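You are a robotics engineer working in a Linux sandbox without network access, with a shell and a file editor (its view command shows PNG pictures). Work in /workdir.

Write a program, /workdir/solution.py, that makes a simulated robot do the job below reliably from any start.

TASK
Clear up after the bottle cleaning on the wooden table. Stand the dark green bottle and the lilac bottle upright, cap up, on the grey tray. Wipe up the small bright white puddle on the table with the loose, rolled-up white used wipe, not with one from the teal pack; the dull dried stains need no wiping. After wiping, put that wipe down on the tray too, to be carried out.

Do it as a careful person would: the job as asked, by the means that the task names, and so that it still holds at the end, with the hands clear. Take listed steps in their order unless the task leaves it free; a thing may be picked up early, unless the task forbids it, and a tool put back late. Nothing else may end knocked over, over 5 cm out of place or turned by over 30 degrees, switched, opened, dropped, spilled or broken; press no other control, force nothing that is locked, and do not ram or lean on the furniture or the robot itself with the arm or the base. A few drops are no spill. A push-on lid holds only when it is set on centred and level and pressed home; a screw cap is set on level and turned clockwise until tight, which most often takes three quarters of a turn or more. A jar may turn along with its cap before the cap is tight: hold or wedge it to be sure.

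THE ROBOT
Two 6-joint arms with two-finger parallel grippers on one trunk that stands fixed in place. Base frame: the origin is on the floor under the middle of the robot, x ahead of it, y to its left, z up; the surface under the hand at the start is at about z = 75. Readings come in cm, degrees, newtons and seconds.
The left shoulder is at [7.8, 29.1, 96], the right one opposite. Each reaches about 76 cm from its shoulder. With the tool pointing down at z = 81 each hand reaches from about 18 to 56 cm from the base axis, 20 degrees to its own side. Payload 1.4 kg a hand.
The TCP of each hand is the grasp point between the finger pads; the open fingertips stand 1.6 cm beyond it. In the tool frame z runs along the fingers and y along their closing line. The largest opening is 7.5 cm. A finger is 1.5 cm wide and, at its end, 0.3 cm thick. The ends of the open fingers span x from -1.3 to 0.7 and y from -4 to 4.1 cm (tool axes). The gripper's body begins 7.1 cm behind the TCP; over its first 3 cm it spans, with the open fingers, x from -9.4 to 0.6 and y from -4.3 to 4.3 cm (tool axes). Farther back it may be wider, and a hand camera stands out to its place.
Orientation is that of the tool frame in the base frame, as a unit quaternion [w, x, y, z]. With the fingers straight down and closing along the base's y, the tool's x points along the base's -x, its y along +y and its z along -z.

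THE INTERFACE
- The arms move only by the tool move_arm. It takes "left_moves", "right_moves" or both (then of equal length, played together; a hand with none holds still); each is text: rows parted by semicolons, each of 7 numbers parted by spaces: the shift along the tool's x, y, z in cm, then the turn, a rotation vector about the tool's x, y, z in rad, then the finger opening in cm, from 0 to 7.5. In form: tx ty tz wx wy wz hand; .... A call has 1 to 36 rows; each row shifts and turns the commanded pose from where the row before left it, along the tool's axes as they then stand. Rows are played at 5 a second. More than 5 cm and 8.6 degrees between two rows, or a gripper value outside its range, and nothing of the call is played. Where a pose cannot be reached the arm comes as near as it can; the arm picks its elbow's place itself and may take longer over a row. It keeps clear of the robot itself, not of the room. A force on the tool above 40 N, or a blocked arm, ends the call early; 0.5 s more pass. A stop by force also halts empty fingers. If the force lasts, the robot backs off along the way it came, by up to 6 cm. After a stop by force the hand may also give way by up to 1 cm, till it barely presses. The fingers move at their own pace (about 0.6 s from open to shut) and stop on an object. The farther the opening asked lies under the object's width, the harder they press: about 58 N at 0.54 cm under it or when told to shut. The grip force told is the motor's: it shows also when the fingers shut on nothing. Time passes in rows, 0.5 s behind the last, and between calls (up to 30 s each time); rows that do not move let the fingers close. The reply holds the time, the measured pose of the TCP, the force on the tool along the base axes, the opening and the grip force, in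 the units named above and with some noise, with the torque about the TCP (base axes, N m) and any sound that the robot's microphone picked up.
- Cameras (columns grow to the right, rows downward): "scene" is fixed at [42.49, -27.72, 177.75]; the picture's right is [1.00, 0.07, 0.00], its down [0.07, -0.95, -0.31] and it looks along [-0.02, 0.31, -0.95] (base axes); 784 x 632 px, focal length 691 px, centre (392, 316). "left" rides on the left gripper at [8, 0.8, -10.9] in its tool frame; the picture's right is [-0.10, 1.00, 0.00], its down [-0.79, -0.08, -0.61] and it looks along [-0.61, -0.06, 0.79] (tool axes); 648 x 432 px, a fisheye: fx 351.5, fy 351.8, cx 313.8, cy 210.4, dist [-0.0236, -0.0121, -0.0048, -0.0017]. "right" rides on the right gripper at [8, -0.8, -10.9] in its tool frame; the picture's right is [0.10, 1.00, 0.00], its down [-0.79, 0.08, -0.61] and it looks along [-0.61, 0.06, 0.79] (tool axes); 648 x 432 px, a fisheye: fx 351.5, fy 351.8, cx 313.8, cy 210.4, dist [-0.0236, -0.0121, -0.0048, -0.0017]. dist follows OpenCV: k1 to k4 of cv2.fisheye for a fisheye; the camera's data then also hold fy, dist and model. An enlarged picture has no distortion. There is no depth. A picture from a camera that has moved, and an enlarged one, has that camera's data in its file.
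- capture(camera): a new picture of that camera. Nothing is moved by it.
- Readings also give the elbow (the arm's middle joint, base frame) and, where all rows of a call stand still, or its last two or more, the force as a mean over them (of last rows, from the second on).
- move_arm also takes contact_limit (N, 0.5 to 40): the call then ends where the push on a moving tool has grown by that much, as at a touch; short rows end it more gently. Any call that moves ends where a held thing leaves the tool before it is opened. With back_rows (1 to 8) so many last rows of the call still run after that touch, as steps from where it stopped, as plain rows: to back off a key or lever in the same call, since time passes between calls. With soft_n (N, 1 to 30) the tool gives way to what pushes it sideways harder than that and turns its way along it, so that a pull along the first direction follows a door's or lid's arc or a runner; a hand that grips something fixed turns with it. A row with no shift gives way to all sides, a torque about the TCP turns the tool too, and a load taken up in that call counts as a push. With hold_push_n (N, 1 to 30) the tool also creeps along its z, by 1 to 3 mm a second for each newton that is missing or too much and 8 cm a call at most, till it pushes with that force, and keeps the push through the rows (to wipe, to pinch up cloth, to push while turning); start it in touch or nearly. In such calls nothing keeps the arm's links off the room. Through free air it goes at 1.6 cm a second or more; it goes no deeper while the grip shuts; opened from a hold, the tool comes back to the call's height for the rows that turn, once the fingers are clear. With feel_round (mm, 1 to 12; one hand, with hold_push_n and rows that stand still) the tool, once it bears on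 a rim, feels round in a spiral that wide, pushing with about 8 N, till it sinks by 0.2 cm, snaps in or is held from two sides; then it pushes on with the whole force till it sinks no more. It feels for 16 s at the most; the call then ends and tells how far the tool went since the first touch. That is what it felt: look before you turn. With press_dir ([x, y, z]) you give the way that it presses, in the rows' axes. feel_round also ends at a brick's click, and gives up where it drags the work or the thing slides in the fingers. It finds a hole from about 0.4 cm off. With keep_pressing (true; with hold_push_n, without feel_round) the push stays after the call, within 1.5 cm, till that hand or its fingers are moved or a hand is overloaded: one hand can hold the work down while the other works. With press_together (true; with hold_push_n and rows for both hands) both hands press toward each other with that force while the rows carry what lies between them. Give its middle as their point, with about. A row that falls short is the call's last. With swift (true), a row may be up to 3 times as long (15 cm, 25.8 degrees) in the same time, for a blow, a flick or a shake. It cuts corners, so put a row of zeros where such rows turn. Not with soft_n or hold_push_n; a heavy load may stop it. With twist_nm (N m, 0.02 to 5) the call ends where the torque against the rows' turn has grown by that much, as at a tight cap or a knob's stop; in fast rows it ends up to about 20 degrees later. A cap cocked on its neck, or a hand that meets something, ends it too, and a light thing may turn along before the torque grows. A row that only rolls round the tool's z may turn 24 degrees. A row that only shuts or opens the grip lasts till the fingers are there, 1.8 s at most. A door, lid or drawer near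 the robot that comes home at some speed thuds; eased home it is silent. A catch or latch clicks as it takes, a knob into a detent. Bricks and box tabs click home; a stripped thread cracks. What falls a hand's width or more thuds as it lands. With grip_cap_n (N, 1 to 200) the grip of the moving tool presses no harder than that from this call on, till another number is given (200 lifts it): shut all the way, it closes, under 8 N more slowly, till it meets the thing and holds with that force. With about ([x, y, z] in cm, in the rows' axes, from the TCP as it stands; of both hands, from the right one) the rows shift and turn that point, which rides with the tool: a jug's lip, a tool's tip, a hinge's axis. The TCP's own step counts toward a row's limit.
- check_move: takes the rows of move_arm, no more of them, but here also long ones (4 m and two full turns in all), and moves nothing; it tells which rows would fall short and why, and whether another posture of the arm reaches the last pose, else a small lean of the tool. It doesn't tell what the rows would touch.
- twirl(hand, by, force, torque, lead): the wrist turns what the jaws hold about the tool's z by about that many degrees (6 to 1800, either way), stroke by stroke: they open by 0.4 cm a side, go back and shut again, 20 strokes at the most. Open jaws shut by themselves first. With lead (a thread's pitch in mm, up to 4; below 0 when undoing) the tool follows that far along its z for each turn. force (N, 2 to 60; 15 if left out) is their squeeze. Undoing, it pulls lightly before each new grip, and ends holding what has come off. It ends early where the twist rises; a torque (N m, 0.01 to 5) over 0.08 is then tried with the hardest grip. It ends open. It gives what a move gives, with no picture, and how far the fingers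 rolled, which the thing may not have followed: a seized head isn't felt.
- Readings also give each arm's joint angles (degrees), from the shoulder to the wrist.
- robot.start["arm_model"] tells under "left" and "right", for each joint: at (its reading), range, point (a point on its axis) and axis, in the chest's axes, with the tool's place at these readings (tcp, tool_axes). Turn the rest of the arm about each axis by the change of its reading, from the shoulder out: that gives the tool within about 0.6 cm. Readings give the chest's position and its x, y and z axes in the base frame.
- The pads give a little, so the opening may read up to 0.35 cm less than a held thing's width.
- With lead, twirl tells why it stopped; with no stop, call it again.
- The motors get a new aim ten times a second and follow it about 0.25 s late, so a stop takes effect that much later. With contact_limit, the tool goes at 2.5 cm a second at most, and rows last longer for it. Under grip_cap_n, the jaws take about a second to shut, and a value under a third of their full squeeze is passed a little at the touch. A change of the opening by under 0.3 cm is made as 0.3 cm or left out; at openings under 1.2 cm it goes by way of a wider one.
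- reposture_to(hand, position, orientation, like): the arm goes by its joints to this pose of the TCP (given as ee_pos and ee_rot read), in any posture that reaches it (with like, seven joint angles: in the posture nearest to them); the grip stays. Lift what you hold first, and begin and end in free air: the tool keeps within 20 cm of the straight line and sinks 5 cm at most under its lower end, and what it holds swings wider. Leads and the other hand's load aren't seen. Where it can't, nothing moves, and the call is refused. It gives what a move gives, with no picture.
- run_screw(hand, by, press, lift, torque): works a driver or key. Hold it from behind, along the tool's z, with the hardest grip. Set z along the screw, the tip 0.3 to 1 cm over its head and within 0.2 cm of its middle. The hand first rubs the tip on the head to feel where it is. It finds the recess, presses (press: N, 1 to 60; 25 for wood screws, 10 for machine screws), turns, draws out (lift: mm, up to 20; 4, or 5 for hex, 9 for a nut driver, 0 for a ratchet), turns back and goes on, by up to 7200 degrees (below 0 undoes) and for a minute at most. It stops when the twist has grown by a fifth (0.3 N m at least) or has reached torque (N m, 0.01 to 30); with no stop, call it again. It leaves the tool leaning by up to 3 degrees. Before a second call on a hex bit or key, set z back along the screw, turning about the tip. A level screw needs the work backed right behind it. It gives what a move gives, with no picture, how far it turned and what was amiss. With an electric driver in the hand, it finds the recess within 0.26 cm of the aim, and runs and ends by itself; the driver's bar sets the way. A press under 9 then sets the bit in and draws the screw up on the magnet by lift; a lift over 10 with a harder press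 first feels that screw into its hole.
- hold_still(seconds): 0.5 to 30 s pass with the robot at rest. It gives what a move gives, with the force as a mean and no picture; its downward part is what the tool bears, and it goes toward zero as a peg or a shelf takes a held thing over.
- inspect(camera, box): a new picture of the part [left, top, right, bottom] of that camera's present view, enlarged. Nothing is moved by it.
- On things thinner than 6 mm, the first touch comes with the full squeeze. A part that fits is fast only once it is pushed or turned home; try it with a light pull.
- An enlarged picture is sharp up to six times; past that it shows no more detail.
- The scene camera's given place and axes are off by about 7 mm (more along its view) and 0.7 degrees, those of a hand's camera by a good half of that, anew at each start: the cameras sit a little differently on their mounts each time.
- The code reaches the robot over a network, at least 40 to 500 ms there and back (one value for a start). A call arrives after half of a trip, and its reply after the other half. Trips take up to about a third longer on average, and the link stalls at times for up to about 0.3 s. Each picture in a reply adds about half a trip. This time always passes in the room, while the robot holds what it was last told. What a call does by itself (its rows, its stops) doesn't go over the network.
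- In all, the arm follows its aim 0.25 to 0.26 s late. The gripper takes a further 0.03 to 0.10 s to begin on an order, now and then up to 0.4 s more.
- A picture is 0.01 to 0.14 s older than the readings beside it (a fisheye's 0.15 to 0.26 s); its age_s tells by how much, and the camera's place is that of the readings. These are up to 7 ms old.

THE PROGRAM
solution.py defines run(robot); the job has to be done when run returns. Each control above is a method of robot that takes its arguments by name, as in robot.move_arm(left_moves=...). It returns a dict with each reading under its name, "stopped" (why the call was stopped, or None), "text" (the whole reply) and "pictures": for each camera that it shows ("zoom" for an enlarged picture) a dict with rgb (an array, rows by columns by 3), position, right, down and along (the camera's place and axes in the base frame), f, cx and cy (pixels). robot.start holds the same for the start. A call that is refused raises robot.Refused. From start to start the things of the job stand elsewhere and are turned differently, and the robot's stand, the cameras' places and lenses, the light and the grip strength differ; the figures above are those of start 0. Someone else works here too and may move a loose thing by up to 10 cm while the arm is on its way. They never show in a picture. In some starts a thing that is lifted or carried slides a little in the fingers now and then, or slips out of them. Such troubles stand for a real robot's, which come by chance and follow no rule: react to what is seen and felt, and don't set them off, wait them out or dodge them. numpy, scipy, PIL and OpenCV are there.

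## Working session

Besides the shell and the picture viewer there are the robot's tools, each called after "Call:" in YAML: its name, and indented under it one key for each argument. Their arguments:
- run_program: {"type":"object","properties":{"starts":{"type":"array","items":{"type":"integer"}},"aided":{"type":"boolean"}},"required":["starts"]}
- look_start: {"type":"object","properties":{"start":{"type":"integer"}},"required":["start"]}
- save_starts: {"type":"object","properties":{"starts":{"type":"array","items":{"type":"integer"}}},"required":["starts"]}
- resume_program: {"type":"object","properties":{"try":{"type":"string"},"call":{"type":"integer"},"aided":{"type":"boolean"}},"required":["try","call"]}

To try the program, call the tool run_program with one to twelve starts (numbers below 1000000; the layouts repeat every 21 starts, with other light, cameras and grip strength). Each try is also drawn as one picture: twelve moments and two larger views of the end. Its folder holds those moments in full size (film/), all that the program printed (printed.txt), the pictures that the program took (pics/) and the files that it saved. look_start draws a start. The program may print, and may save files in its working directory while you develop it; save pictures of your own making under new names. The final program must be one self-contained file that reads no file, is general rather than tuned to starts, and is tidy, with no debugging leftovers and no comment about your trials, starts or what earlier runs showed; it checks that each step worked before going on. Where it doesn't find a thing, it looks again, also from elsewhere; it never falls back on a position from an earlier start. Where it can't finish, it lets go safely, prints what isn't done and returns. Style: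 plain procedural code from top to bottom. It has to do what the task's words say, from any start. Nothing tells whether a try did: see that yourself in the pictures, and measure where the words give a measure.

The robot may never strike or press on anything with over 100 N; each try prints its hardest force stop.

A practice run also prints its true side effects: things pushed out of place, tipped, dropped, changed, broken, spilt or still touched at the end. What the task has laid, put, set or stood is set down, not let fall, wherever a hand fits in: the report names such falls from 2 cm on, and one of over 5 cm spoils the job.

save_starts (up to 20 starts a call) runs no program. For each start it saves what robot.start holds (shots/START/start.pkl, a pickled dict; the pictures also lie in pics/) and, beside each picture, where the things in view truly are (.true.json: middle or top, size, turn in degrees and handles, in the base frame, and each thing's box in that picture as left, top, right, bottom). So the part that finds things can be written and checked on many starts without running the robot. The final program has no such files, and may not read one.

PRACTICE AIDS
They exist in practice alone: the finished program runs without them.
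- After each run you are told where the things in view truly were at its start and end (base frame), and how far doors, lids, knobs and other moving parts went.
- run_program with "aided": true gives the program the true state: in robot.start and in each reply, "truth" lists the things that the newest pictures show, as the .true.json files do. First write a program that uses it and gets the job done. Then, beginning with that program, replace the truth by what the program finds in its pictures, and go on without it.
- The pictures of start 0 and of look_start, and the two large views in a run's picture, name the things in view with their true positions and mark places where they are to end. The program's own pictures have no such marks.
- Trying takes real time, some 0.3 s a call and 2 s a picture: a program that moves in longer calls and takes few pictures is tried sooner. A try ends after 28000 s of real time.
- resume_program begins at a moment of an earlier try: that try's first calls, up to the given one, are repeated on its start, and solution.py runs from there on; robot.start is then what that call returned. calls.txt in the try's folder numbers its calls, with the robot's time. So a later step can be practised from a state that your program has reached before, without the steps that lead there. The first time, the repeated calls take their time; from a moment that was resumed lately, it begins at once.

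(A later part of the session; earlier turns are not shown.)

View /workdir/dev/t.png

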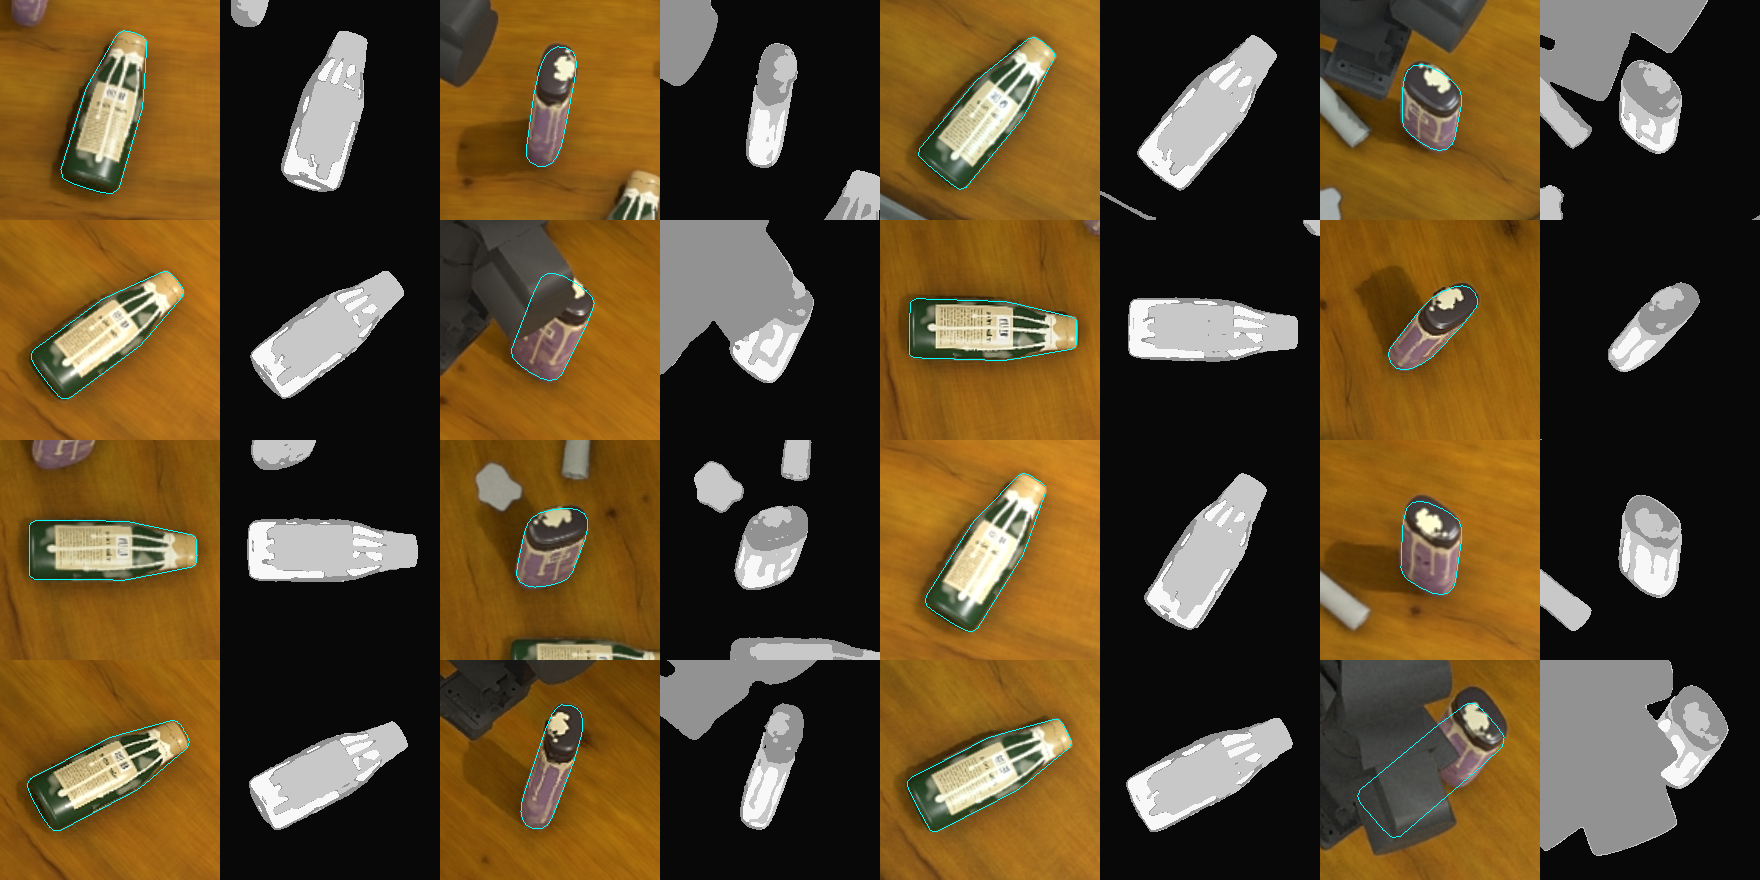

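```bash
cd /workdir && ls -la . src dev runs && cat dev/build.sh && wc -l src/*.py
```

```text
.:
total 60
drwxr-xr-x  8 agent agent  4096 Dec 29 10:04 .
drwxr-xr-x 22 root  root   4096 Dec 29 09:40 ..
drwxr-xr-x  2 agent agent  4096 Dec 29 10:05 dev
drwxr-xr-x  2 agent agent  4096 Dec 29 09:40 pics
drwxr-xr-x  8 agent agent  4096 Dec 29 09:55 runs
drwxr-xr-x 42 agent agent  4096 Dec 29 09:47 shots
-rw-r--r--  1 agent agent 25562 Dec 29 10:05 solution.py
drwxr-xr-x  2 agent agent  4096 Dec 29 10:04 src
drwxr-xr-x  3 agent agent  4096 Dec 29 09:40 start0

dev:
total 14016
drwxr-xr-x 2 agent agent    4096 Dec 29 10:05 .
drwxr-xr-x 8 agent agent    4096 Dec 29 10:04 ..
-rw-r--r-- 1 agent agent    3114 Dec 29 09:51 base.py
-rwxr-xr-x 1 agent agent      63 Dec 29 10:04 build.sh
-rw-r--r-- 1 agent agent   16146 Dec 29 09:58 cal.pkl
-rw-r--r-- 1 agent agent    1361 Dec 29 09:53 cam.py
-rw-r--r-- 1 agent agent    1206 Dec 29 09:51 e1.py
-rw-r--r-- 1 agent agent     732 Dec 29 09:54 e2.py
-rw-r--r-- 1 agent agent 2680964 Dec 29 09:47 m0.png
-rw-r--r-- 1 agent agent 2849756 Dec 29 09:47 m1.png
-rw-r--r-- 1 agent agent 2912462 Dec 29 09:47 m2.png
-rw-r--r-- 1 agent agent 2781482 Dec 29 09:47 m3.png
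-rw-r--r-- 1 agent agent    1161 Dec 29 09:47 mont.py
-rw-r--r-- 1 agent agent    3589 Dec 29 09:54 reg.py
-rw-r--r-- 1 agent agent 1136071 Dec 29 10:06 t.png
-rw-r--r-- 1 agent agent     792 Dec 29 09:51 t1.py
-rw-r--r-- 1 agent agent 1882454 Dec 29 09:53 t2.png
-rw-r--r-- 1 agent agent    1514 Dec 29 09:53 t2.py
-rw-r--r-- 1 agent agent     854 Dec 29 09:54 t3.py
-rw-r--r-- 1 agent agent    1598 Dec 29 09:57 t4.py
-rw-r--r-- 1 agent agent     877 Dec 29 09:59 t5.py
-rw-r--r-- 1 agent agent    1236 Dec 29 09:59 t6.py
-rw-r--r-- 1 agent agent    1611 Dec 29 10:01 t7.py
-rw-r--r-- 1 agent agent    1629 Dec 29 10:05 t8.py
-rw-r--r-- 1 agent agent     649 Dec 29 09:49 tile.py

runs:
total 32
drwxr-xr-x 8 agent agent 4096 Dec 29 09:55 .
drwxr-xr-x 8 agent agent 4096 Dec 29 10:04 ..
drwxr-xr-x 4 agent agent 4096 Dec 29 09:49 003_start0
drwxr-xr-x 4 agent agent 4096 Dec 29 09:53 004_start0
drwxr-xr-x 4 agent agent 4096 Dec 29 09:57 005_start1
drwxr-xr-x 4 agent agent 4096 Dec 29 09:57 005_start12
drwxr-xr-x 4 agent agent 4096 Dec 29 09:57 005_start13
drwxr-xr-x 4 agent agent 4096 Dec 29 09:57 005_start7

src:
total 36
drwxr-xr-x 2 agent agent  4096 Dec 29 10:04 .
drwxr-xr-x 8 agent agent  4096 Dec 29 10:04 ..
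-rw-r--r-- 1 agent agent 15602 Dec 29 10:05 1_geo.py
-rw-r--r-- 1 agent agent  9960 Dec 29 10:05 2_see.py
#!/bin/bash
cd /workdir; cat src/[1-9]_*.py "$@" > solution.py
  362 src/1_geo.py
  211 src/2_see.py
  573 total
```

```bash
cd /workdir && cat src/1_geo.py
```

```text
"""Clear up after the bottle cleaning.

Both bottles are stood on the tray, the puddle is wiped up with the used wipe,
and the wipe is laid on the tray.

All places are in the frame in which the scene camera sees the table. An arm is
calibrated against that frame by matching the wood grain in the pictures of its
hand camera. Lengths are in cm, angles in degrees, poses are 4 x 4 matrices.
"""
import itertools

import cv2
import numpy as np
from scipy.optimize import least_squares, minimize
from scipy.spatial import cKDTree
from scipy.spatial.transform import Rotation

# The robot
SIDE = {"left": 1.0, "right": -1.0}
UPPER_ARM, FOREARM, FOREARM_BEND, WRIST_LINK = 26.4, 25.22, 13.74, 7.39
WRIST_IN_TOOL = np.array([-4.42, 0.0, -16.63])
JOINT_LOW = np.array([-60.0, -45.0, 28.0, -85.0, 15.0, -114.0])
JOINT_HIGH = np.array([100.0, 110.0, 160.0, 86.0, 165.0, 114.0])
STAND_CORNER = np.array([16.5, 45.0, 88.0])
FINGERTIPS = np.array([[0.6, -3.9, 1.6], [0.6, 3.9, 1.6]])
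OPEN = 7.5
PARKED = np.array([-35.0, -10.0, 100.0, 85.0, 90.0, 0.0])
HOME = np.array([10.0, 5.0, 90.0, 80.0, 90.0, 0.0])
LOOKOUTS = np.array([
    [0, 10, 85, 85, 90, 0], [15, 20, 75, 85, 90, -75], [20, 20, 75, 85, 90, 80],
    [25, 40, 50, 75, 112, 20], [10, 38, 55, 65, 90, 0], [0, 25, 70, 80, 72, 0],
    [35, 15, 80, 85, 90, 60], [55, 25, 70, 80, 90, 0], [-10, 25, 70, 85, 90, 40],
], float)

# The things. A profile lists height, half thickness and half width.
TABLE = 75.0
TRAY_HALF, TRAY_FLAT_HALF = np.array([21.5, 16.0]), np.array([18.5, 13.0])
TRAY_FLOOR, TRAY_RIM = TABLE + 0.4, TABLE + 2.2
BOTTLES = {
    "lilac": {
        "profile": np.array([[0, 1.5, 2.75], [0.5, 1.75, 3.0], [11.8, 1.75, 3.0],
                             [14.8, 1.62, 2.85], [15.3, 1.3, 2.5]]),
        "cap": 12.5, "straight": 11.5},
    "green": {
        "profile": np.array([[0, 1.7, 2.7], [0.5, 1.95, 2.97], [9.3, 1.95, 3.0], [10.5, 1.85, 2.8],
                             [13.7, 1.3, 1.85], [16.2, 1.2, 1.65], [16.6, 1.0, 1.4]]),
        "cap": 13.9, "straight": 8.6},
}
X, Y, Z = np.eye(3)


class Trouble(Exception):
    """A step did not work out."""


# ---------------------------------------------------------------- geometry

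def turn(vector):
    """Rotation matrix of a rotation vector in degrees."""
    return cv2.Rodrigues(np.radians(np.asarray(vector, float)))[0]


def turn_of(matrix):
    """Rotation vector in degrees of a rotation matrix or a pose."""
    return Rotation.from_matrix(matrix[:3, :3]).as_rotvec(degrees=True)


def pose(position=(0, 0, 0), rotation=np.eye(3)):
    matrix = np.eye(4)
    matrix[:3, :3], matrix[:3, 3] = rotation, position
    return matrix


def invert(matrix):
    return pose(-matrix[:3, 3] @ matrix[:3, :3], matrix[:3, :3].T)


def apply(matrix, points):
    return np.asarray(points, float) @ matrix[:3, :3].T + matrix[:3, 3]


def shifted(matrix, by):
    return pose(matrix[:3, 3] + by, matrix[:3, :3])


def nudged(matrix, step):
    """The pose shifted by step[:3] and turned on the spot by step[3:]."""
    return pose(matrix[:3, 3] + step[:3], turn(step[3:]) @ matrix[:3, :3])


def difference(start, end):
    """The step that nudges one pose into the other."""
    return np.concatenate([end[:3, 3] - start[:3, 3], turn_of(end[:3, :3] @ start[:3, :3].T)])


def heading(vector):
    return np.degrees(np.arctan2(vector[1], vector[0]))


def angle_between(a, b):
    return np.degrees(np.arccos(np.clip(a @ b, -1, 1)))


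# -------------------------------------------------------------- kinematics

def shoulder(hand):
    return np.array([6.0, 30.0 * SIDE[hand], 96.0])


def forward(hand, q):
    """Nominal tool pose, and the places of elbow, wrist, hand joint and its motor."""
    side = SIDE[hand]
    plane = turn(-side * q[0] * Z)
    pitches = np.radians([q[1], q[1] + q[2] - FOREARM_BEND])
    links = np.outer(np.sin(pitches), plane[:, 0]) + np.outer(np.cos(pitches), Z)
    elbow = shoulder(hand) + 2.0 * plane[:, 0] + UPPER_ARM * links[0]
    wrist = elbow + FOREARM * links[1]
    pitched = plane @ turn((q[1] + q[2] + q[3]) * Y)
    joint = wrist + WRIST_LINK * pitched[:, 2]
    axes = pitched @ turn(-side * (q[4] - 90) * X) @ turn(-side * q[5] * Z)
    return (pose(joint - axes @ WRIST_IN_TOOL, axes),
            np.array([elbow, wrist, joint, joint - 4.0 * pitched[:, 0]]))


def backward(hand, tool):
    """Nominal joint angles of a tool pose, or None if it is too far off."""
    side = SIDE[hand]
    joint = apply(tool, WRIST_IN_TOOL) - shoulder(hand)
    swing = heading(joint)
    axes = turn(-swing * Z) @ tool[:3, :3]
    pitch = np.arctan2(axes[0, 2], axes[2, 2]) % (2 * np.pi)
    out = np.hypot(joint[0], joint[1]) - 2.0 - WRIST_LINK * np.sin(pitch)
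    up = joint[2] - WRIST_LINK * np.cos(pitch)
    cosine = (out ** 2 + up ** 2 - UPPER_ARM ** 2 - FOREARM ** 2) / (2 * UPPER_ARM * FOREARM)
    if abs(cosine) > 1:
        return None
    bend = np.arccos(cosine)
    q2 = np.degrees(np.arctan2(out, up) - np.arctan2(FOREARM * np.sin(bend), UPPER_ARM + FOREARM * cosine))
    q3 = np.degrees(bend) + FOREARM_BEND
    q5 = 90 + side * np.degrees(np.arcsin(np.clip(axes[1, 2], -1, 1)))
    q6 = -side * np.degrees(np.arctan2(axes[1, 0], axes[1, 1]))
    return np.array([-side * swing, q2, q3, np.degrees(pitch) - q2 - q3, q5, q6])


def read_joints(reading, hand):
    return np.delete(np.array(reading[hand + "_joint angles"], float), 2)


def new_arm(start, hand):
    """The model of an arm, as yet uncalibrated."""
    mount = invert(forward(hand, read_joints(start, hand))[0]) @ given_pose(start["pictures"][hand])
    return {"hand": hand, "base": pose(), "offsets": np.zeros(6), "mount": mount, "lens": mount,
            "tool_from_lens": invert(mount), "sightings": [], "grip": OPEN, "calibrated": False}


def lens_pose(arm, q):
    return arm["base"] @ forward(arm["hand"], q + arm["offsets"])[0] @ arm["lens"]


def tool_pose(arm, q):
    return lens_pose(arm, q) @ arm["tool_from_lens"]


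def joints_for(arm, tool, slack=0.0):
    """Joint readings that truly bring the tool to a pose, or None if it is out of reach."""
    q = backward(arm["hand"], invert(arm["base"]) @ tool @ invert(arm["lens"] @ arm["tool_from_lens"]))
    if q is None:
        return None
    q = q - arm["offsets"]
    return q if np.all((q > JOINT_LOW - slack) & (q < JOINT_HIGH + slack)) else None


# ----------------------------------------------------------------- cameras

def given_pose(picture):
    axes = np.array([picture["right"], picture["down"], picture["along"]]).T
    return pose(picture["position"], Rotation.from_matrix(axes).as_matrix())


def fisheye_gain(picture, angle):
    return 1 + sum(k * angle ** (2 * n + 2) for n, k in enumerate(picture["dist"]))


def project(picture, points):
    """Pixels at which a picture shows points."""
    seen = apply(invert(picture["pose"]), points)
    if "dist" in picture:
        off = np.hypot(seen[..., 0], seen[..., 1]) + 1e-9
        angle = np.minimum(np.arctan2(off, seen[..., 2]), 1.3)
        scale = angle * fisheye_gain(picture, angle) / off
    else:
        scale = 1 / np.maximum(seen[..., 2], 1e-3)
    return seen[..., :2] * scale[..., None] * picture["f"] + [picture["cx"], picture["cy"]]


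def on_plane(picture, pixels, height):
    """Points at a given height that a picture shows at these pixels."""
    flat = (np.asarray(pixels, float) - [picture["cx"], picture["cy"]]) / picture["f"]
    if "dist" in picture:
        off = np.linalg.norm(flat, axis=-1, keepdims=True) + 1e-9
        angle = off
        for _ in range(8):
            angle = off / fisheye_gain(picture, angle)
        flat = flat * np.tan(angle) / off
    rays = np.concatenate([flat, np.ones_like(flat[..., :1])], -1) @ picture["pose"][:3, :3].T
    eye = picture["pose"][:3, 3]
    return eye + rays * (height - eye[2]) / np.minimum(rays[..., 2:], -1e-3)


def sample(picture, layer, points, smooth=True):
    """Values of a layer of the picture at a 2-d array of points; zero outside the picture."""
    pixels = project(picture, points).astype(np.float32)
    return cv2.remap(layer, pixels[..., 0], pixels[..., 1],
                     cv2.INTER_LINEAR if smooth else cv2.INTER_NEAREST)


def colours(rgb):
    """Brightness and tints of a picture, and masks of the colours that matter on this table."""
    red, green, blue = np.moveaxis(cv2.GaussianBlur(rgb.astype(np.float32), (0, 0), 0.8), -1, 0)
    redness, blueness = np.log((red + 8) / (green + 8)), np.log((blue + 8) / (green + 8))
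    bright = np.maximum(red, green)
    lilac = (redness > 0.13) & (redness < 0.5) & (blueness > -0.06) & (redness + blueness > 0.17)
    neutral = (redness > -0.13) & (redness < 0.2) & (blueness < 0.09) & (blueness > -0.27)
    return {
        "bright": bright, "redness": redness, "blueness": blueness, "lilac": lilac,
        "green": (redness < -0.06) & (blueness < -0.17) & (redness + blueness < -0.36),
        "wood": (redness > 0.17) & (blueness < -0.62) & (redness - blueness > 1.05) & (bright > 22),
        "grey": neutral & ~lilac & (bright > 58),
    }


# ------------------------------------------------------------- calibration

CELL = 0.2
GRID = np.stack([*np.meshgrid(np.arange(10, 100, CELL), np.arange(-60, 70, CELL))], -1)
GRID = np.concatenate([GRID, np.full_like(GRID[..., :1], TABLE)], -1)


def grain(picture):
    """The wood grain of a picture laid flat on the table grid, and where it is seen."""
    wood = cv2.erode(colours(picture["rgb"])["wood"].astype(np.uint8), np.ones((5, 5), np.uint8))
    seen = sample(picture, wood, GRID, smooth=False).astype(np.float32)
    sight = GRID - picture["pose"][:3, 3]
    sight /= np.linalg.norm(sight, axis=-1, keepdims=True)
    seen *= (sight @ picture["pose"][:3, 2] > 0.55) & (sight[..., 2] < -0.3)
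    shade = np.log(picture["rgb"][..., :2].astype(np.float32).sum(-1) + 10)
    shade = sample(picture, cv2.GaussianBlur(shade, (0, 0), 0.7), GRID)

    def blur(layer, sigma):
        return cv2.GaussianBlur(layer * seen, (0, 0), sigma) / (cv2.GaussianBlur(seen, (0, 0), sigma) + 1e-6)

    detail = blur(shade, 0.9) - blur(shade, 3.5)
    return (detail / np.sqrt(blur(detail ** 2, 6) + 0.004 ** 2) * seen).astype(np.float32), seen


def match_patches(reference, picture, reach, half=18):
    """Table places of grain patches, their shifts to the reference, and how firm each shift is."""
    detail, seen = grain(picture)
    edge = half + reach
    matches = []
    for i, j in itertools.product(*(range(edge, size - edge, 14) for size in detail.shape)):
        patch = np.s_[i - half:i + half, j - half:j + half]
        if seen[patch].mean() < 0.5 or reference[1][patch].mean() < 0.4:
            continue
        area = reference[0][i - edge:i + edge, j - edge:j + edge]
        energy = np.maximum(cv2.matchTemplate(area ** 2, seen[patch], cv2.TM_CCORR), 0) + 20
        score = cv2.matchTemplate(area, detail[patch], cv2.TM_CCORR)
        score /= np.sqrt(energy * (detail[patch] ** 2).sum() + 1e-6)
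        v, u = np.unravel_index(score.argmax(), score.shape)
        if score[v, u] < 0.35 or not (0 < u < 2 * reach and 0 < v < 2 * reach):
            continue
        near = score[v - 1:v + 2, u - 1:u + 2].astype(float)
        skew = (near[0, 2] + near[2, 0] - near[0, 0] - near[2, 2]) / 4
        curve = np.array([[2 * near[1, 1] - near[1, 0] - near[1, 2], skew],
                          [skew, 2 * near[1, 1] - near[0, 1] - near[2, 1]]])
        if np.linalg.det(curve) < 1e-6:
            continue
        slope = [(near[1, 2] - near[1, 0]) / 2, (near[2, 1] - near[0, 1]) / 2]
        shift = np.array([u, v]) - reach + np.clip(np.linalg.solve(curve, slope), -1, 1)
        firmness = np.linalg.cholesky(curve / np.trace(curve) + 0.05 * np.eye(2)).T
        matches.append((GRID[patch][seen[patch] > 0].mean(0), shift * CELL, firmness))
    return [np.array(column) for column in zip(*matches)] if len(matches) >= 30 else None


def register(reference, picture):
    """True pose of a hand camera and its covariance, or None if too little grain matches."""
    step = np.zeros(6)
    prior = np.diag(np.array([1.5, 1.5, 1.0, 4.0, 4.0, 4.0]) ** -2)
    chance = np.random.default_rng(0)

    def moved(by):
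        return dict(picture, pose=nudged(picture["pose"], by))

    def solve(weights):
        normal = np.einsum("n,nia,nib->ab", weights, slopes, slopes) / 0.15 ** 2 + prior
        pull = np.einsum("n,nia,ni->a", weights, slopes, shifts) / 0.15 ** 2 - prior @ step
        return np.linalg.solve(normal, pull), normal

    def agreement(change):
        return np.exp(-((slopes @ change - shifts) ** 2).sum(1) / tolerance ** 2)

    for reach, tolerance in ((26, 0.5), (8, 0.3), (4, 0.2)):
        matches = match_patches(reference, moved(step), reach)
        if matches is None:
            return None
        places, shifts, firmness = matches
        pixels = project(moved(step), places)
        slopes = firmness @ np.stack([(on_plane(moved(step + 0.01 * axis), pixels, TABLE) - places)[:, :2] / 0.01
                                      for axis in np.eye(6)], -1)
        shifts = np.einsum("nij,nj->ni", firmness, shifts)
        guesses = [solve(1.0 * (chance.permutation(len(places)) < 4))[0] for _ in range(150)]
        change = max([np.zeros(6)] + guesses, key=lambda guess: agreement(guess).sum())
        for _ in range(6):
            change, normal = solve(agreement(change))
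        support = agreement(change).sum()
        step = step + change
    if support < max(55, 0.65 * len(places)):
        return None
    return nudged(picture["pose"], step), np.linalg.inv(normal)


def fit_arm(arm):
    """Fit the arm's base, joint offsets and camera mount to all its registered pictures."""
    middle = pose([45, 0, TABLE])
    spread = np.array([1.5, 1.5, 0.7, 0.5, 0.5, 0.7, 1, 1, 1, 4, 4, 4, 2, 2, 2, 3, 3, 3])
    noise = np.diag(np.array([0.1, 0.1, 0.1, 0.15, 0.15, 0.15]) ** 2)
    whiteners = [np.linalg.inv(np.linalg.cholesky(4 * covariance + noise))
                 for _, _, covariance in arm["sightings"]]

    def misfit(x):
        arm["base"] = nudged(middle, x[:6]) @ invert(middle)
        arm["lens"] = nudged(pose(), x[6:12]) @ arm["mount"]
        arm["offsets"] = x[12:]
        errors = [whitener @ difference(lens_pose(arm, q), lens)
                  for (q, lens, _), whitener in zip(arm["sightings"], whiteners)]
        return np.concatenate(errors + [x / spread])

    misfit(least_squares(misfit, np.zeros(18), loss="soft_l1", f_scale=2.0).x)


def fit_fingers(arm, pictures):
    """Find where the open fingertips, the dark shapes that stay put in all pictures, sit before the lens."""
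    lightest = np.max([picture["rgb"][..., 0] for picture in pictures], 0)
    view = dict(pictures[0], pose=arm["mount"])
    tips = []
    for u, v in np.round(project(view, FINGERTIPS)).astype(int):
        window = lightest[v - 32:v + 45, u - 35:u + 35]
        dark = window < (np.percentile(window, 4) + np.percentile(window, 70)) / 2
        _, labels, stats, _ = cv2.connectedComponentsWithStats(dark.astype(np.uint8))
        if len(stats) < 2:
            return
        rows, columns = np.nonzero(labels == 1 + stats[1:, cv2.CC_STAT_AREA].argmax())
        tips.append([u - 35 + columns[rows < rows.min() + 3].mean(), v - 32 + rows.min()])

    def misfit(shift):
        seen = project(dict(view, pose=shifted(arm["mount"], shift)), FINGERTIPS)
        return np.concatenate([(seen - tips).ravel(), shift / 0.3])

    found = least_squares(misfit, np.zeros(3))
    if found.cost < 25:
        arm["tool_from_lens"] = invert(shifted(arm["mount"], found.x))
```

```bash
cd /workdir && cat src/2_see.py
```

```text
# -------------------------------------------------------------- perception

def oval(half_x, half_y, power, count):
    angles = np.linspace(0, 2 * np.pi, count, endpoint=False)
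    circle = np.stack([np.cos(angles), np.sin(angles)], -1)
    return np.sign(circle) * np.abs(circle) ** (2 / power) * [half_x, half_y]


def bottle_points(name, heights=None):
    """Surface points in the bottle's frame: z runs from foot to cap, y along the width."""
    profile = BOTTLES[name]["profile"]
    rings = []
    for height in profile[:, 0] if heights is None else heights:
        halves = [np.interp(height, profile[:, 0], profile[:, column]) for column in (1, 2)]
        rings.append(np.column_stack([oval(*halves, 2.5, 16), np.full(16, height)]))
    return np.vstack(rings)


def tray_outline(inset, height):
    """Points round the tray in its own frame, this far in from its edge."""
    directions = oval(1, 1, 2, 40)
    return np.column_stack([np.sign(directions.round(6)) * (TRAY_HALF - 5.0) + (5.0 - inset) * directions,
                            np.full(40, height)])


def depth_in_tray(tray, points):
    """How far points lie inside the tray's outer edge; below zero outside it."""
    beyond = np.abs(apply(invert(tray), points)[..., :2]) - (TRAY_HALF - 5.0)
    return 5.0 - np.linalg.norm(np.maximum(beyond, 0), axis=-1) - np.minimum(beyond.max(-1), 0)


def ground(tray, points):
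    """Height of the table or the tray under points."""
    return np.interp(depth_in_tray(tray, points), [-0.3, 0.0, 1.2, 3.0], [TABLE, TRAY_RIM, TRAY_RIM, TRAY_FLOOR])


def silhouette(picture, points):
    """Mask of the convex outline of points in a picture."""
    pixels = np.clip(project(picture, points), -3000, 3000)
    mask = np.zeros(picture["rgb"].shape[:2], np.uint8)
    return cv2.fillConvexPoly(mask, cv2.convexHull((pixels * 16).astype(np.int32)), 1, shift=4)


def covered(layer, mask):
    return cv2.mean(layer, mask)[0] * cv2.countNonZero(mask)


def climb(score, steps):
    """The offset from zero that maximises a score, sought in steps of about this size."""
    best = np.zeros(len(steps))
    for scale in (1.0, 0.4):
        simplex = best + np.vstack([np.zeros(len(steps)), np.diag(steps) * scale])
        best = minimize(lambda x: -score(x), best, method="Nelder-Mead",
                        options={"initial_simplex": simplex, "xatol": 0.03, "fatol": np.inf}).x
    return best


def blobs(mask):
    """Pixel lists (column, row) of the connected parts of a mask, largest first."""
    _, labels, stats, _ = cv2.connectedComponentsWithStats(mask.astype(np.uint8))
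    order = 1 + np.argsort(-stats[1:, cv2.CC_STAT_AREA])
    return [np.argwhere(labels == label)[:, ::-1] for label in order[:25]]


def find_tray(picture):
    """Pose of the tray on the floor plane, or None."""
    masks = colours(picture["rgb"])
    grey = masks["grey"] & (masks["bright"] < 1.15 * np.median(masks["bright"][masks["wood"]]))
    layer = grey.astype(np.float32) - 2 * masks["wood"]
    flat = sample(picture, grey.astype(np.uint8), shifted_grid(TRAY_FLOOR), smooth=False)
    flat = cv2.morphologyEx(flat * (GRID[..., 0] > STAND_CORNER[0]), cv2.MORPH_OPEN, np.ones((21, 21), np.uint8))
    rim = tray_outline(0.0, TRAY_RIM)
    inner = np.zeros(grey.shape, np.uint8)

    def fill(tray):
        """Grey inside the rim, less the grey just outside it, in shares of the tray's area."""
        inside = silhouette(picture, apply(tray, rim))
        cv2.subtract(silhouette(picture, apply(tray, tray_outline(-2.0, TRAY_RIM))), inside, inner)
        area = cv2.contourArea(project(picture, apply(tray, rim)).astype(np.float32))
        return (covered(layer, inside) - 0.5 * covered(layer, inner)) / area

    best, best_score = None, 0.5
    for cells in blobs(flat)[:3]:
        if len(cells) * CELL ** 2 < 250:
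            break
        places = GRID[cells[:, 1], cells[:, 0], :2].astype(np.float32)
        if abs(places[:, 1].mean()) > 45:
            continue
        middle = places.mean(0)
        guess = max((pose([*middle, 0], turn(yaw * Z)) for yaw in range(0, 180, 10)), key=fill)
        step = climb(lambda x: fill(nudged(guess, [x[0], x[1], 0, 0, 0, x[2]])), [3.0, 3.0, 8.0])
        tray = nudged(guess, [step[0], step[1], 0, 0, 0, step[2]])
        if fill(tray) > best_score:
            best, best_score = tray, fill(tray)
    return best


def shifted_grid(height):
    return GRID + (height - TABLE) * Z


def pixel_grid(picture):
    rows, columns = picture["rgb"].shape[:2]
    return np.dstack(np.meshgrid(np.arange(columns), np.arange(rows)))


def bare_tray(picture, tray, masks):
    """Mask of the pixels that show the tray itself."""
    over = depth_in_tray(tray, on_plane(picture, pixel_grid(picture), TRAY_RIM - 0.5)) > -0.8
    grey = over & masks["grey"]
    if grey.sum() < 200:
        return grey
    usual = {key: np.median(masks[key][grey]) for key in ("bright", "redness", "blueness")}
    return (over & (np.abs(masks["redness"] - usual["redness"]) < 0.09)
            & (np.abs(masks["blueness"] - usual["blueness"] + 0.04) < 0.14)
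            & (masks["bright"] > 0.45 * usual["bright"]) & (masks["bright"] < 1.45 * usual["bright"]))


def close_up(picture, middle, name, tray, size=300):
    """An undistorted view of the place of a bottle, with layers that tell what looks like it."""
    eye = picture["pose"][:3, 3]
    distance = np.linalg.norm(middle - eye)
    along = (middle - eye) / distance
    right = np.cross(picture["pose"][:3, 1], along)
    right /= np.linalg.norm(right)
    view = {"pose": pose(eye, np.array([right, np.cross(along, right), along]).T),
            "f": size * max(distance, 14.0) / 30.0, "cx": size / 2, "cy": size / 2,
            "rgb": np.zeros((size, size, 3), np.uint8)}
    rays = np.dstack([(pixel_grid(view) - size / 2) / view["f"], np.ones((size, size))])
    view["rgb"] = sample(picture, picture["rgb"], apply(view["pose"], rays))
    masks = colours(view["rgb"])
    before_table = np.linalg.norm(on_plane(view, pixel_grid(view), TABLE)[..., :2] - [50, 0], axis=-1) < 70
    view["paint"] = masks[name].astype(np.float32)
    view["like"] = np.select(
        [masks[name], masks["wood"] | bare_tray(view, tray, masks), ~before_table | (masks["bright"] < 5),
         masks["bright"] > 110], [1.0, -1.0, 0.0, 0.6], 0.15).astype(np.float32)
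    view["pixels_per_cm2"] = (view["f"] / distance) ** 2
    return view


def likeness(views, shapes, bottle):
    """How well a bottle at this pose explains the views, in cm2 of matching outline."""
    whole, cap = (apply(bottle, shape) for shape in shapes)
    return sum((covered(view["like"], silhouette(view, whole)) - 0.7 * covered(view["paint"], silhouette(view, cap)))
               / view["pixels_per_cm2"] for view in views)


def bottle_shapes(name):
    top = BOTTLES[name]["profile"][-1, 0]
    cap = np.linspace(BOTTLES[name]["cap"] + 0.5, top, 2)
    return bottle_points(name), bottle_points(name, cap)


def resting(name, tray, standing, x, y, yaw):
    """Pose of a bottle that stands or lies with its middle over (x, y)."""
    if standing:
        return pose([x, y, min(ground(tray, [x, y, 0]), TRAY_FLOOR)], turn(yaw * Z))
    profile = BOTTLES[name]["profile"]
    along = np.linspace(-7.5, 7.5, 16)
    floor = ground(tray, np.array([x, y, 0]) + np.outer(along, turn(yaw * Z)[:, 0]))
    needed = floor + np.interp(along + 8, profile[:, 0], profile[:, 1])
    slopes = np.linspace(-0.25, 0.25, 21)
    heights = (needed - np.outer(slopes, along)).max(1)
    best = (heights + 0.01 * np.abs(slopes)).argmin()
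    axes = turn(yaw * Z) @ turn((90 - np.degrees(np.arctan(slopes[best]))) * Y)
    return pose(np.array([x, y, heights[best]]) - 8 * axes[:, 2], axes)


def is_standing(bottle):
    return bottle[2, 2] > 0.7


def find_bottle(picture, name, tray, near=None):
    """Pose of a resting bottle that a picture shows, or None."""
    paint = cv2.morphologyEx(colours(picture["rgb"])[name].astype(np.uint8), cv2.MORPH_OPEN, np.ones((2, 2), np.uint8))
    patches = cv2.dilate(paint, np.ones((13, 13), np.uint8))
    shapes = bottle_shapes(name)
    best, best_score = None, 0.0
    for pixels in blobs(patches)[:3]:
        pixels = pixels[paint[pixels[:, 1], pixels[:, 0]] > 0]
        seeds = {True: on_plane(picture, pixels.mean(0), TABLE + 7),
                 False: on_plane(picture, pixels.mean(0), TABLE + 2.5)}
        limit = (np.zeros(2), 95) if near is None else (near[:2], 22)
        if len(pixels) < 40 or np.linalg.norm(seeds[True][:2] - limit[0]) > limit[1]:
            continue
        views = [close_up(picture, seeds[True], name, tray)]
        guesses = [(standing, np.array([seeds[standing][0] + dx, seeds[standing][1] + dy, yaw]))
                   for standing, yaws in ((True, range(0, 180, 30)), (False, range(0, 360, 20)))
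                   for yaw in yaws for dx, dy in itertools.product((-2.5, 0, 2.5), repeat=2)]

        def score(standing, place):
            return likeness(views, shapes, resting(name, tray, standing, *place))

        guesses.sort(key=lambda guess: -score(*guess))
        for standing in (True, False):
            for place in [place for kind, place in guesses if kind == standing][:3]:
                place = place + climb(lambda x: score(standing, place + x), [1.0, 1.0, 12.0])
                bottle = resting(name, tray, standing, *place)
                if score(standing, place) > best_score and is_plausible(views[0], shapes, bottle):
                    best, best_score = bottle, score(standing, place)
    return best


def is_plausible(view, shapes, bottle):
    """Whether the outline of a bottle at this pose is well filled and holds most of its colour."""
    inside = silhouette(view, apply(bottle, shapes[0]))
    painted = covered(view["paint"], inside)
    return (cv2.mean(view["like"], inside)[0] > 0.2 and painted > 0.08 * cv2.countNonZero(inside)
            and painted > 0.7 * view["paint"].sum())
```

```bash
cd /workdir && cat dev/base.py dev/e2.py dev/t8.py && cat shots/0/pics/000_scene.true.json | head -c 2500
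```

```text
import numpy as np, cv2, pickle
from scipy.spatial.transform import Rotation as Rot

SIDE = {'left': 1.0, 'right': -1.0}
UPPER, FORE, FORE_BEND, WRIST = 26.4, 25.22, 13.74, 7.39
WRIST_IN_TOOL = np.array([-4.42, 0.0, -16.63])
LOW = np.array([-148, -88, 2, -88, 2, -118.]); HIGH = np.array([173, 118, 175, 88, 178, 118.])
def rot(axis, deg):
    return Rot.from_rotvec(np.radians(deg)*np.asarray(axis,float)).as_matrix()
X,Y,Z=np.eye(3)
def pose(p,R):
    T=np.eye(4);T[:3,:3]=R;T[:3,3]=p;return T
def forward(hand,q):
    s=SIDE[hand]
    A=rot(Z,-s*q[0])
    sh=np.array([6,30*s,96.])+2*A[:,0]
    el=sh+UPPER*(A@rot(Y,q[1]))[:,2]
    wr=el+FORE*(A@rot(Y,q[1]+q[2]-FORE_BEND))[:,2]
    B=A@rot(Y,q[1]+q[2]+q[3])
    w=wr+WRIST*B[:,2]
    R=B@rot(X,-s*(q[4]-90))@rot(Z,-s*q[5])
    return pose(w-R@WRIST_IN_TOOL,R),np.array([sh,el,wr,w])
def inverse(hand,T):
    s=SIDE[hand]; R=T[:3,:3]
    w=T[:3,3]+R@WRIST_IN_TOOL-[6,30*s,96.]
    az=np.degrees(np.arctan2(w[1],w[0]))
    M=rot(Z,-az)@R
    pitch=np.degrees(np.arctan2(M[0,2],M[2,2]))%360
    side=-np.degrees(np.arcsin(np.clip(M[1,2],-1,1)))
    roll=np.degrees(np.arctan2(M[1,0],M[1,1]))
    r=np.hypot(w[0],w[1])-2-WRIST*np.sin(np.radians(pitch)); h=w[2]-WRIST*np.cos(np.radians(pitch))
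    c=(r*r+h*h-UPPER**2-FORE**2)/(2*UPPER*FORE)
    if abs(c)>1: return None
    e=np.arccos(c)
    q2=np.degrees(np.arctan2(r,h)-np.arctan2(FORE*np.sin(e),UPPER+FORE*c))
    q3=np.degrees(e)+FORE_BEND
    return np.array([-s*az,q2,q3,pitch-q2-q3,90-s*side,-s*roll])
def read_pose(r,hand):
    q=r[hand+'_ee_rot']
    return pose(r[hand+'_ee_pos'],Rot.from_quat([q[1],q[2],q[3],q[0]]).as_matrix())
def read_q(r,hand):
    return np.delete(np.array(r[hand+'_joint angles'],float),2)
def rows_between(Ts,grip):
    out=[]
    for a,b in zip(Ts[:-1],Ts[1:]):
        D=np.linalg.inv(a)@b
        out.append(' '.join('%.4f'%v for v in [*D[:3,3],*Rot.from_matrix(D[:3,:3]).as_rotvec(),grip]))
    return out
def between(A,B,t):
    rv=Rot.from_matrix(A[:3,:3].T@B[:3,:3]).as_rotvec()
    return pose(A[:3,3]+t*(B[:3,3]-A[:3,3]),A[:3,:3]@Rot.from_rotvec(t*rv).as_matrix())
def line(A,B,step=3.,turn=7.):
    ang=np.degrees(Rot.from_matrix(A[:3,:3].T@B[:3,:3]).magnitude())
    n=int(max(1,np.ceil(max(np.linalg.norm(B[:3,3]-A[:3,3])/step,ang/turn))))
    return [between(A,B,t) for t in np.linspace(0,1,n+1)]
def play(robot,hand,Ts,grip,**kw):
    rows=rows_between(Ts,grip)
    for i in range(0,len(rows),36):
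        r=robot.move_arm(**{hand+'_moves':';'.join(rows[i:i+36])},**kw)
        if r['stopped']: print('STOP',r['stopped']); break
    return r
def goto(robot,r,hand,T,grip,step=3.,**kw):
    return play(robot,hand,line(read_pose(r,hand),T,step),grip,**kw)
def goto_q(robot,r,hand,q,grip):
    q0=read_q(r,hand); q=np.array(q,float)
    n=int(max(2,np.ceil(np.abs(q-q0).max()/3.5),np.abs(q-q0).sum()/9))
    return play(robot,hand,[forward(hand,q0+t*(q-q0))[0] for t in np.linspace(0,1,n+1)],grip)
def down(yaw=0,pitch=0,roll=0):
    return rot(Z,yaw)@rot(Y,180-pitch)@rot(X,roll)
def keep(name,r):
    pickle.dump({k:v for k,v in r.items()},open(name+'.pkl','wb'))
def run(robot):
    r=robot.start
    r=goto_q(robot,r,'right',[-40,-10,100,85,90,0],7.5)
    r=goto_q(robot,r,'left',[-20,-10,100,85,90,0],7.5)
    keep('scene',robot.capture(camera='scene'))
    Q=[[0,10,85,85,90,0],[20,20,75,85,90,80],[20,20,75,85,90,-80],[25,35,60,55,90,0],[35,40,50,70,60,0],[35,45,50,70,120,0],[40,55,45,50,65,-90],[45,50,55,50,115,90],[50,55,55,30,90,0],[45,60,45,70,90,0],[40,35,100,45,90,0],[30,20,75,85,90,0],[0,10,85,85,90,0]]
    for i,q in enumerate(Q):
        r=goto_q(robot,r,'left',q,7.5)
        r=robot.hold_still(seconds=0.5)
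        print(np.round(read_q(r,'left')-q,1), r['left_ee_pos'], r['left_ft_force'])
        c=robot.capture(camera='left'); r['pictures']=c['pictures']; keep('h%d'%i,r)
import sys,time,json,pickle; sys.path.insert(0,'.')
from solution import *
np.set_printoptions(suppress=True,precision=1,linewidth=200)
tiles=[]
for s in map(int,sys.argv[2:]) if len(sys.argv)>2 else range(40):
    st=pickle.load(open(f'shots/{s}/start.pkl','rb')); pic=st['pictures']['scene']; pic['pose']=given_pose(pic)
    T={t['name']:t for t in json.load(open(f'shots/{s}/pics/000_scene.true.json'))['things']}
    t0=time.time(); tray=find_tray(pic); t=T['bottle tray']; o=f'{s:2d} '
    if tray is None: print(s,'no tray'); continue
    o+='tray %s %.1f'%(tray[:2,3]-t['centre'][:2],(heading(tray[:,0])-t['yaw']+90)%180-90)
    cv2.polylines(pic['rgb'].copy(),[],True,0)
    for n,tn in (('green','dark green bottle'),('lilac','lilac bottle')):
        B=find_bottle(pic,n,tray); t=T.get(tn)
        if B is None: o+=f' {n} NONE'; continue
        c=apply(B,[0,0,8 if n=='green' else 7.3])
        yaw=(heading(B[:,1])-t['yaw']+90)%180-90
        v=close_up(pic,c,n,tray); m=silhouette(v,apply(B,bottle_points(n)))
        o+=f' | {n} {"S" if is_standing(B) else "L%.0f"%heading(B[:,2])} {c-t["centre"]} {yaw:.0f} like {cv2.mean(v["like"],m)[0]:.2f} p {cv2.mean(v["paint"],m)[0]:.2f}'
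        im=v['rgb'].copy(); cv2.drawContours(im,cv2.findContours(m,0,1)[0],-1,(0,255,255),1)
        lk=np.repeat((128+120*v['like']).astype(np.uint8)[...,None],3,-1)
        tiles.append(np.hstack([im[40:260,40:260,::-1],lk[40:260,40:260]]))
    print(o,'%.1fs'%(time.time()-t0))
tiles=tiles[:16]
while len(tiles)%4: tiles.append(0*tiles[0])
cv2.imwrite('dev/t.png',np.vstack([np.hstack(tiles[i:i+4]) for i in range(0,len(tiles),4)]))
{"time_s": 0.0, "things": [{"name": "dark green bottle", "centre": [57.3, 14.1, 77.0], "size": [6.0, 3.9, 16.0], "yaw": 166.0, "tilt": 90, "foot_top_z": [75.0, 79.0], "box": [468, 224, 523, 323]}, {"name": "tray", "top": [45.1, -17.4, 75.4], "size": [37.0, 26.0], "yaw": -174.0}, {"name": "lilac bottle", "centre": [48.8, 26.8, 82.3], "size": [6.0, 3.5, 14.6], "yaw": 83.0, "tilt": 0, "foot_top_z": [75.0, 89.6], "box": [437, 150, 467, 216]}, {"name": "used wet wipe", "centre": [32.0, 20.2, 75.9], "corners": [[27.2, 23.2, 76.1], [26.4, 21.0, 75.9], [35.7, 17.3, 75.9], [36.6, 20.0, 75.4]], "top_z": 77.0, "own_corners": [[27.1, 21.9, 76.6], [28.8, 20.8, 76.5], [29.5, 22.0, 75.1], [27.2, 23.1, 75.4]], "lies_open": 0.11, "box": [310, 210, 372, 247]}, {"name": "lilac bottle's flip lid", "centre": [48.8, 26.8, 89.9], "handles": [[50.7, 26.6, 89.5]], "moves": "turns", "axis": [-0.12, -0.99, 0.0], "pivot": [47.1, 27.0, 89.3], "now": -0.0, "shut_open": [0.0, 150.0], "box": [443, 135, 470, 173]}, {"name": "bottle tray", "centre": [45.1, -17.4, 76.1], "size": [43.0, 32.0, 2.2], "yaw": -174.0, "tilt": 0, "foot_top_z": [75.0, 77.2], "box": [261, 356, 570, 595]}, {"name": "dark green bottle's flip lid", "centre": [59.4, 22.1, 77.0], "handles": [[59.3, 21.8, 75.7]], "moves": "turns", "axis": [0.97, -0.25, 0.0], "pivot": [59.2, 21.6, 78.2], "now": -0.0, "shut_open":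 [0.0, 150.0], "box": [503, 218, 524, 230]}]}
```

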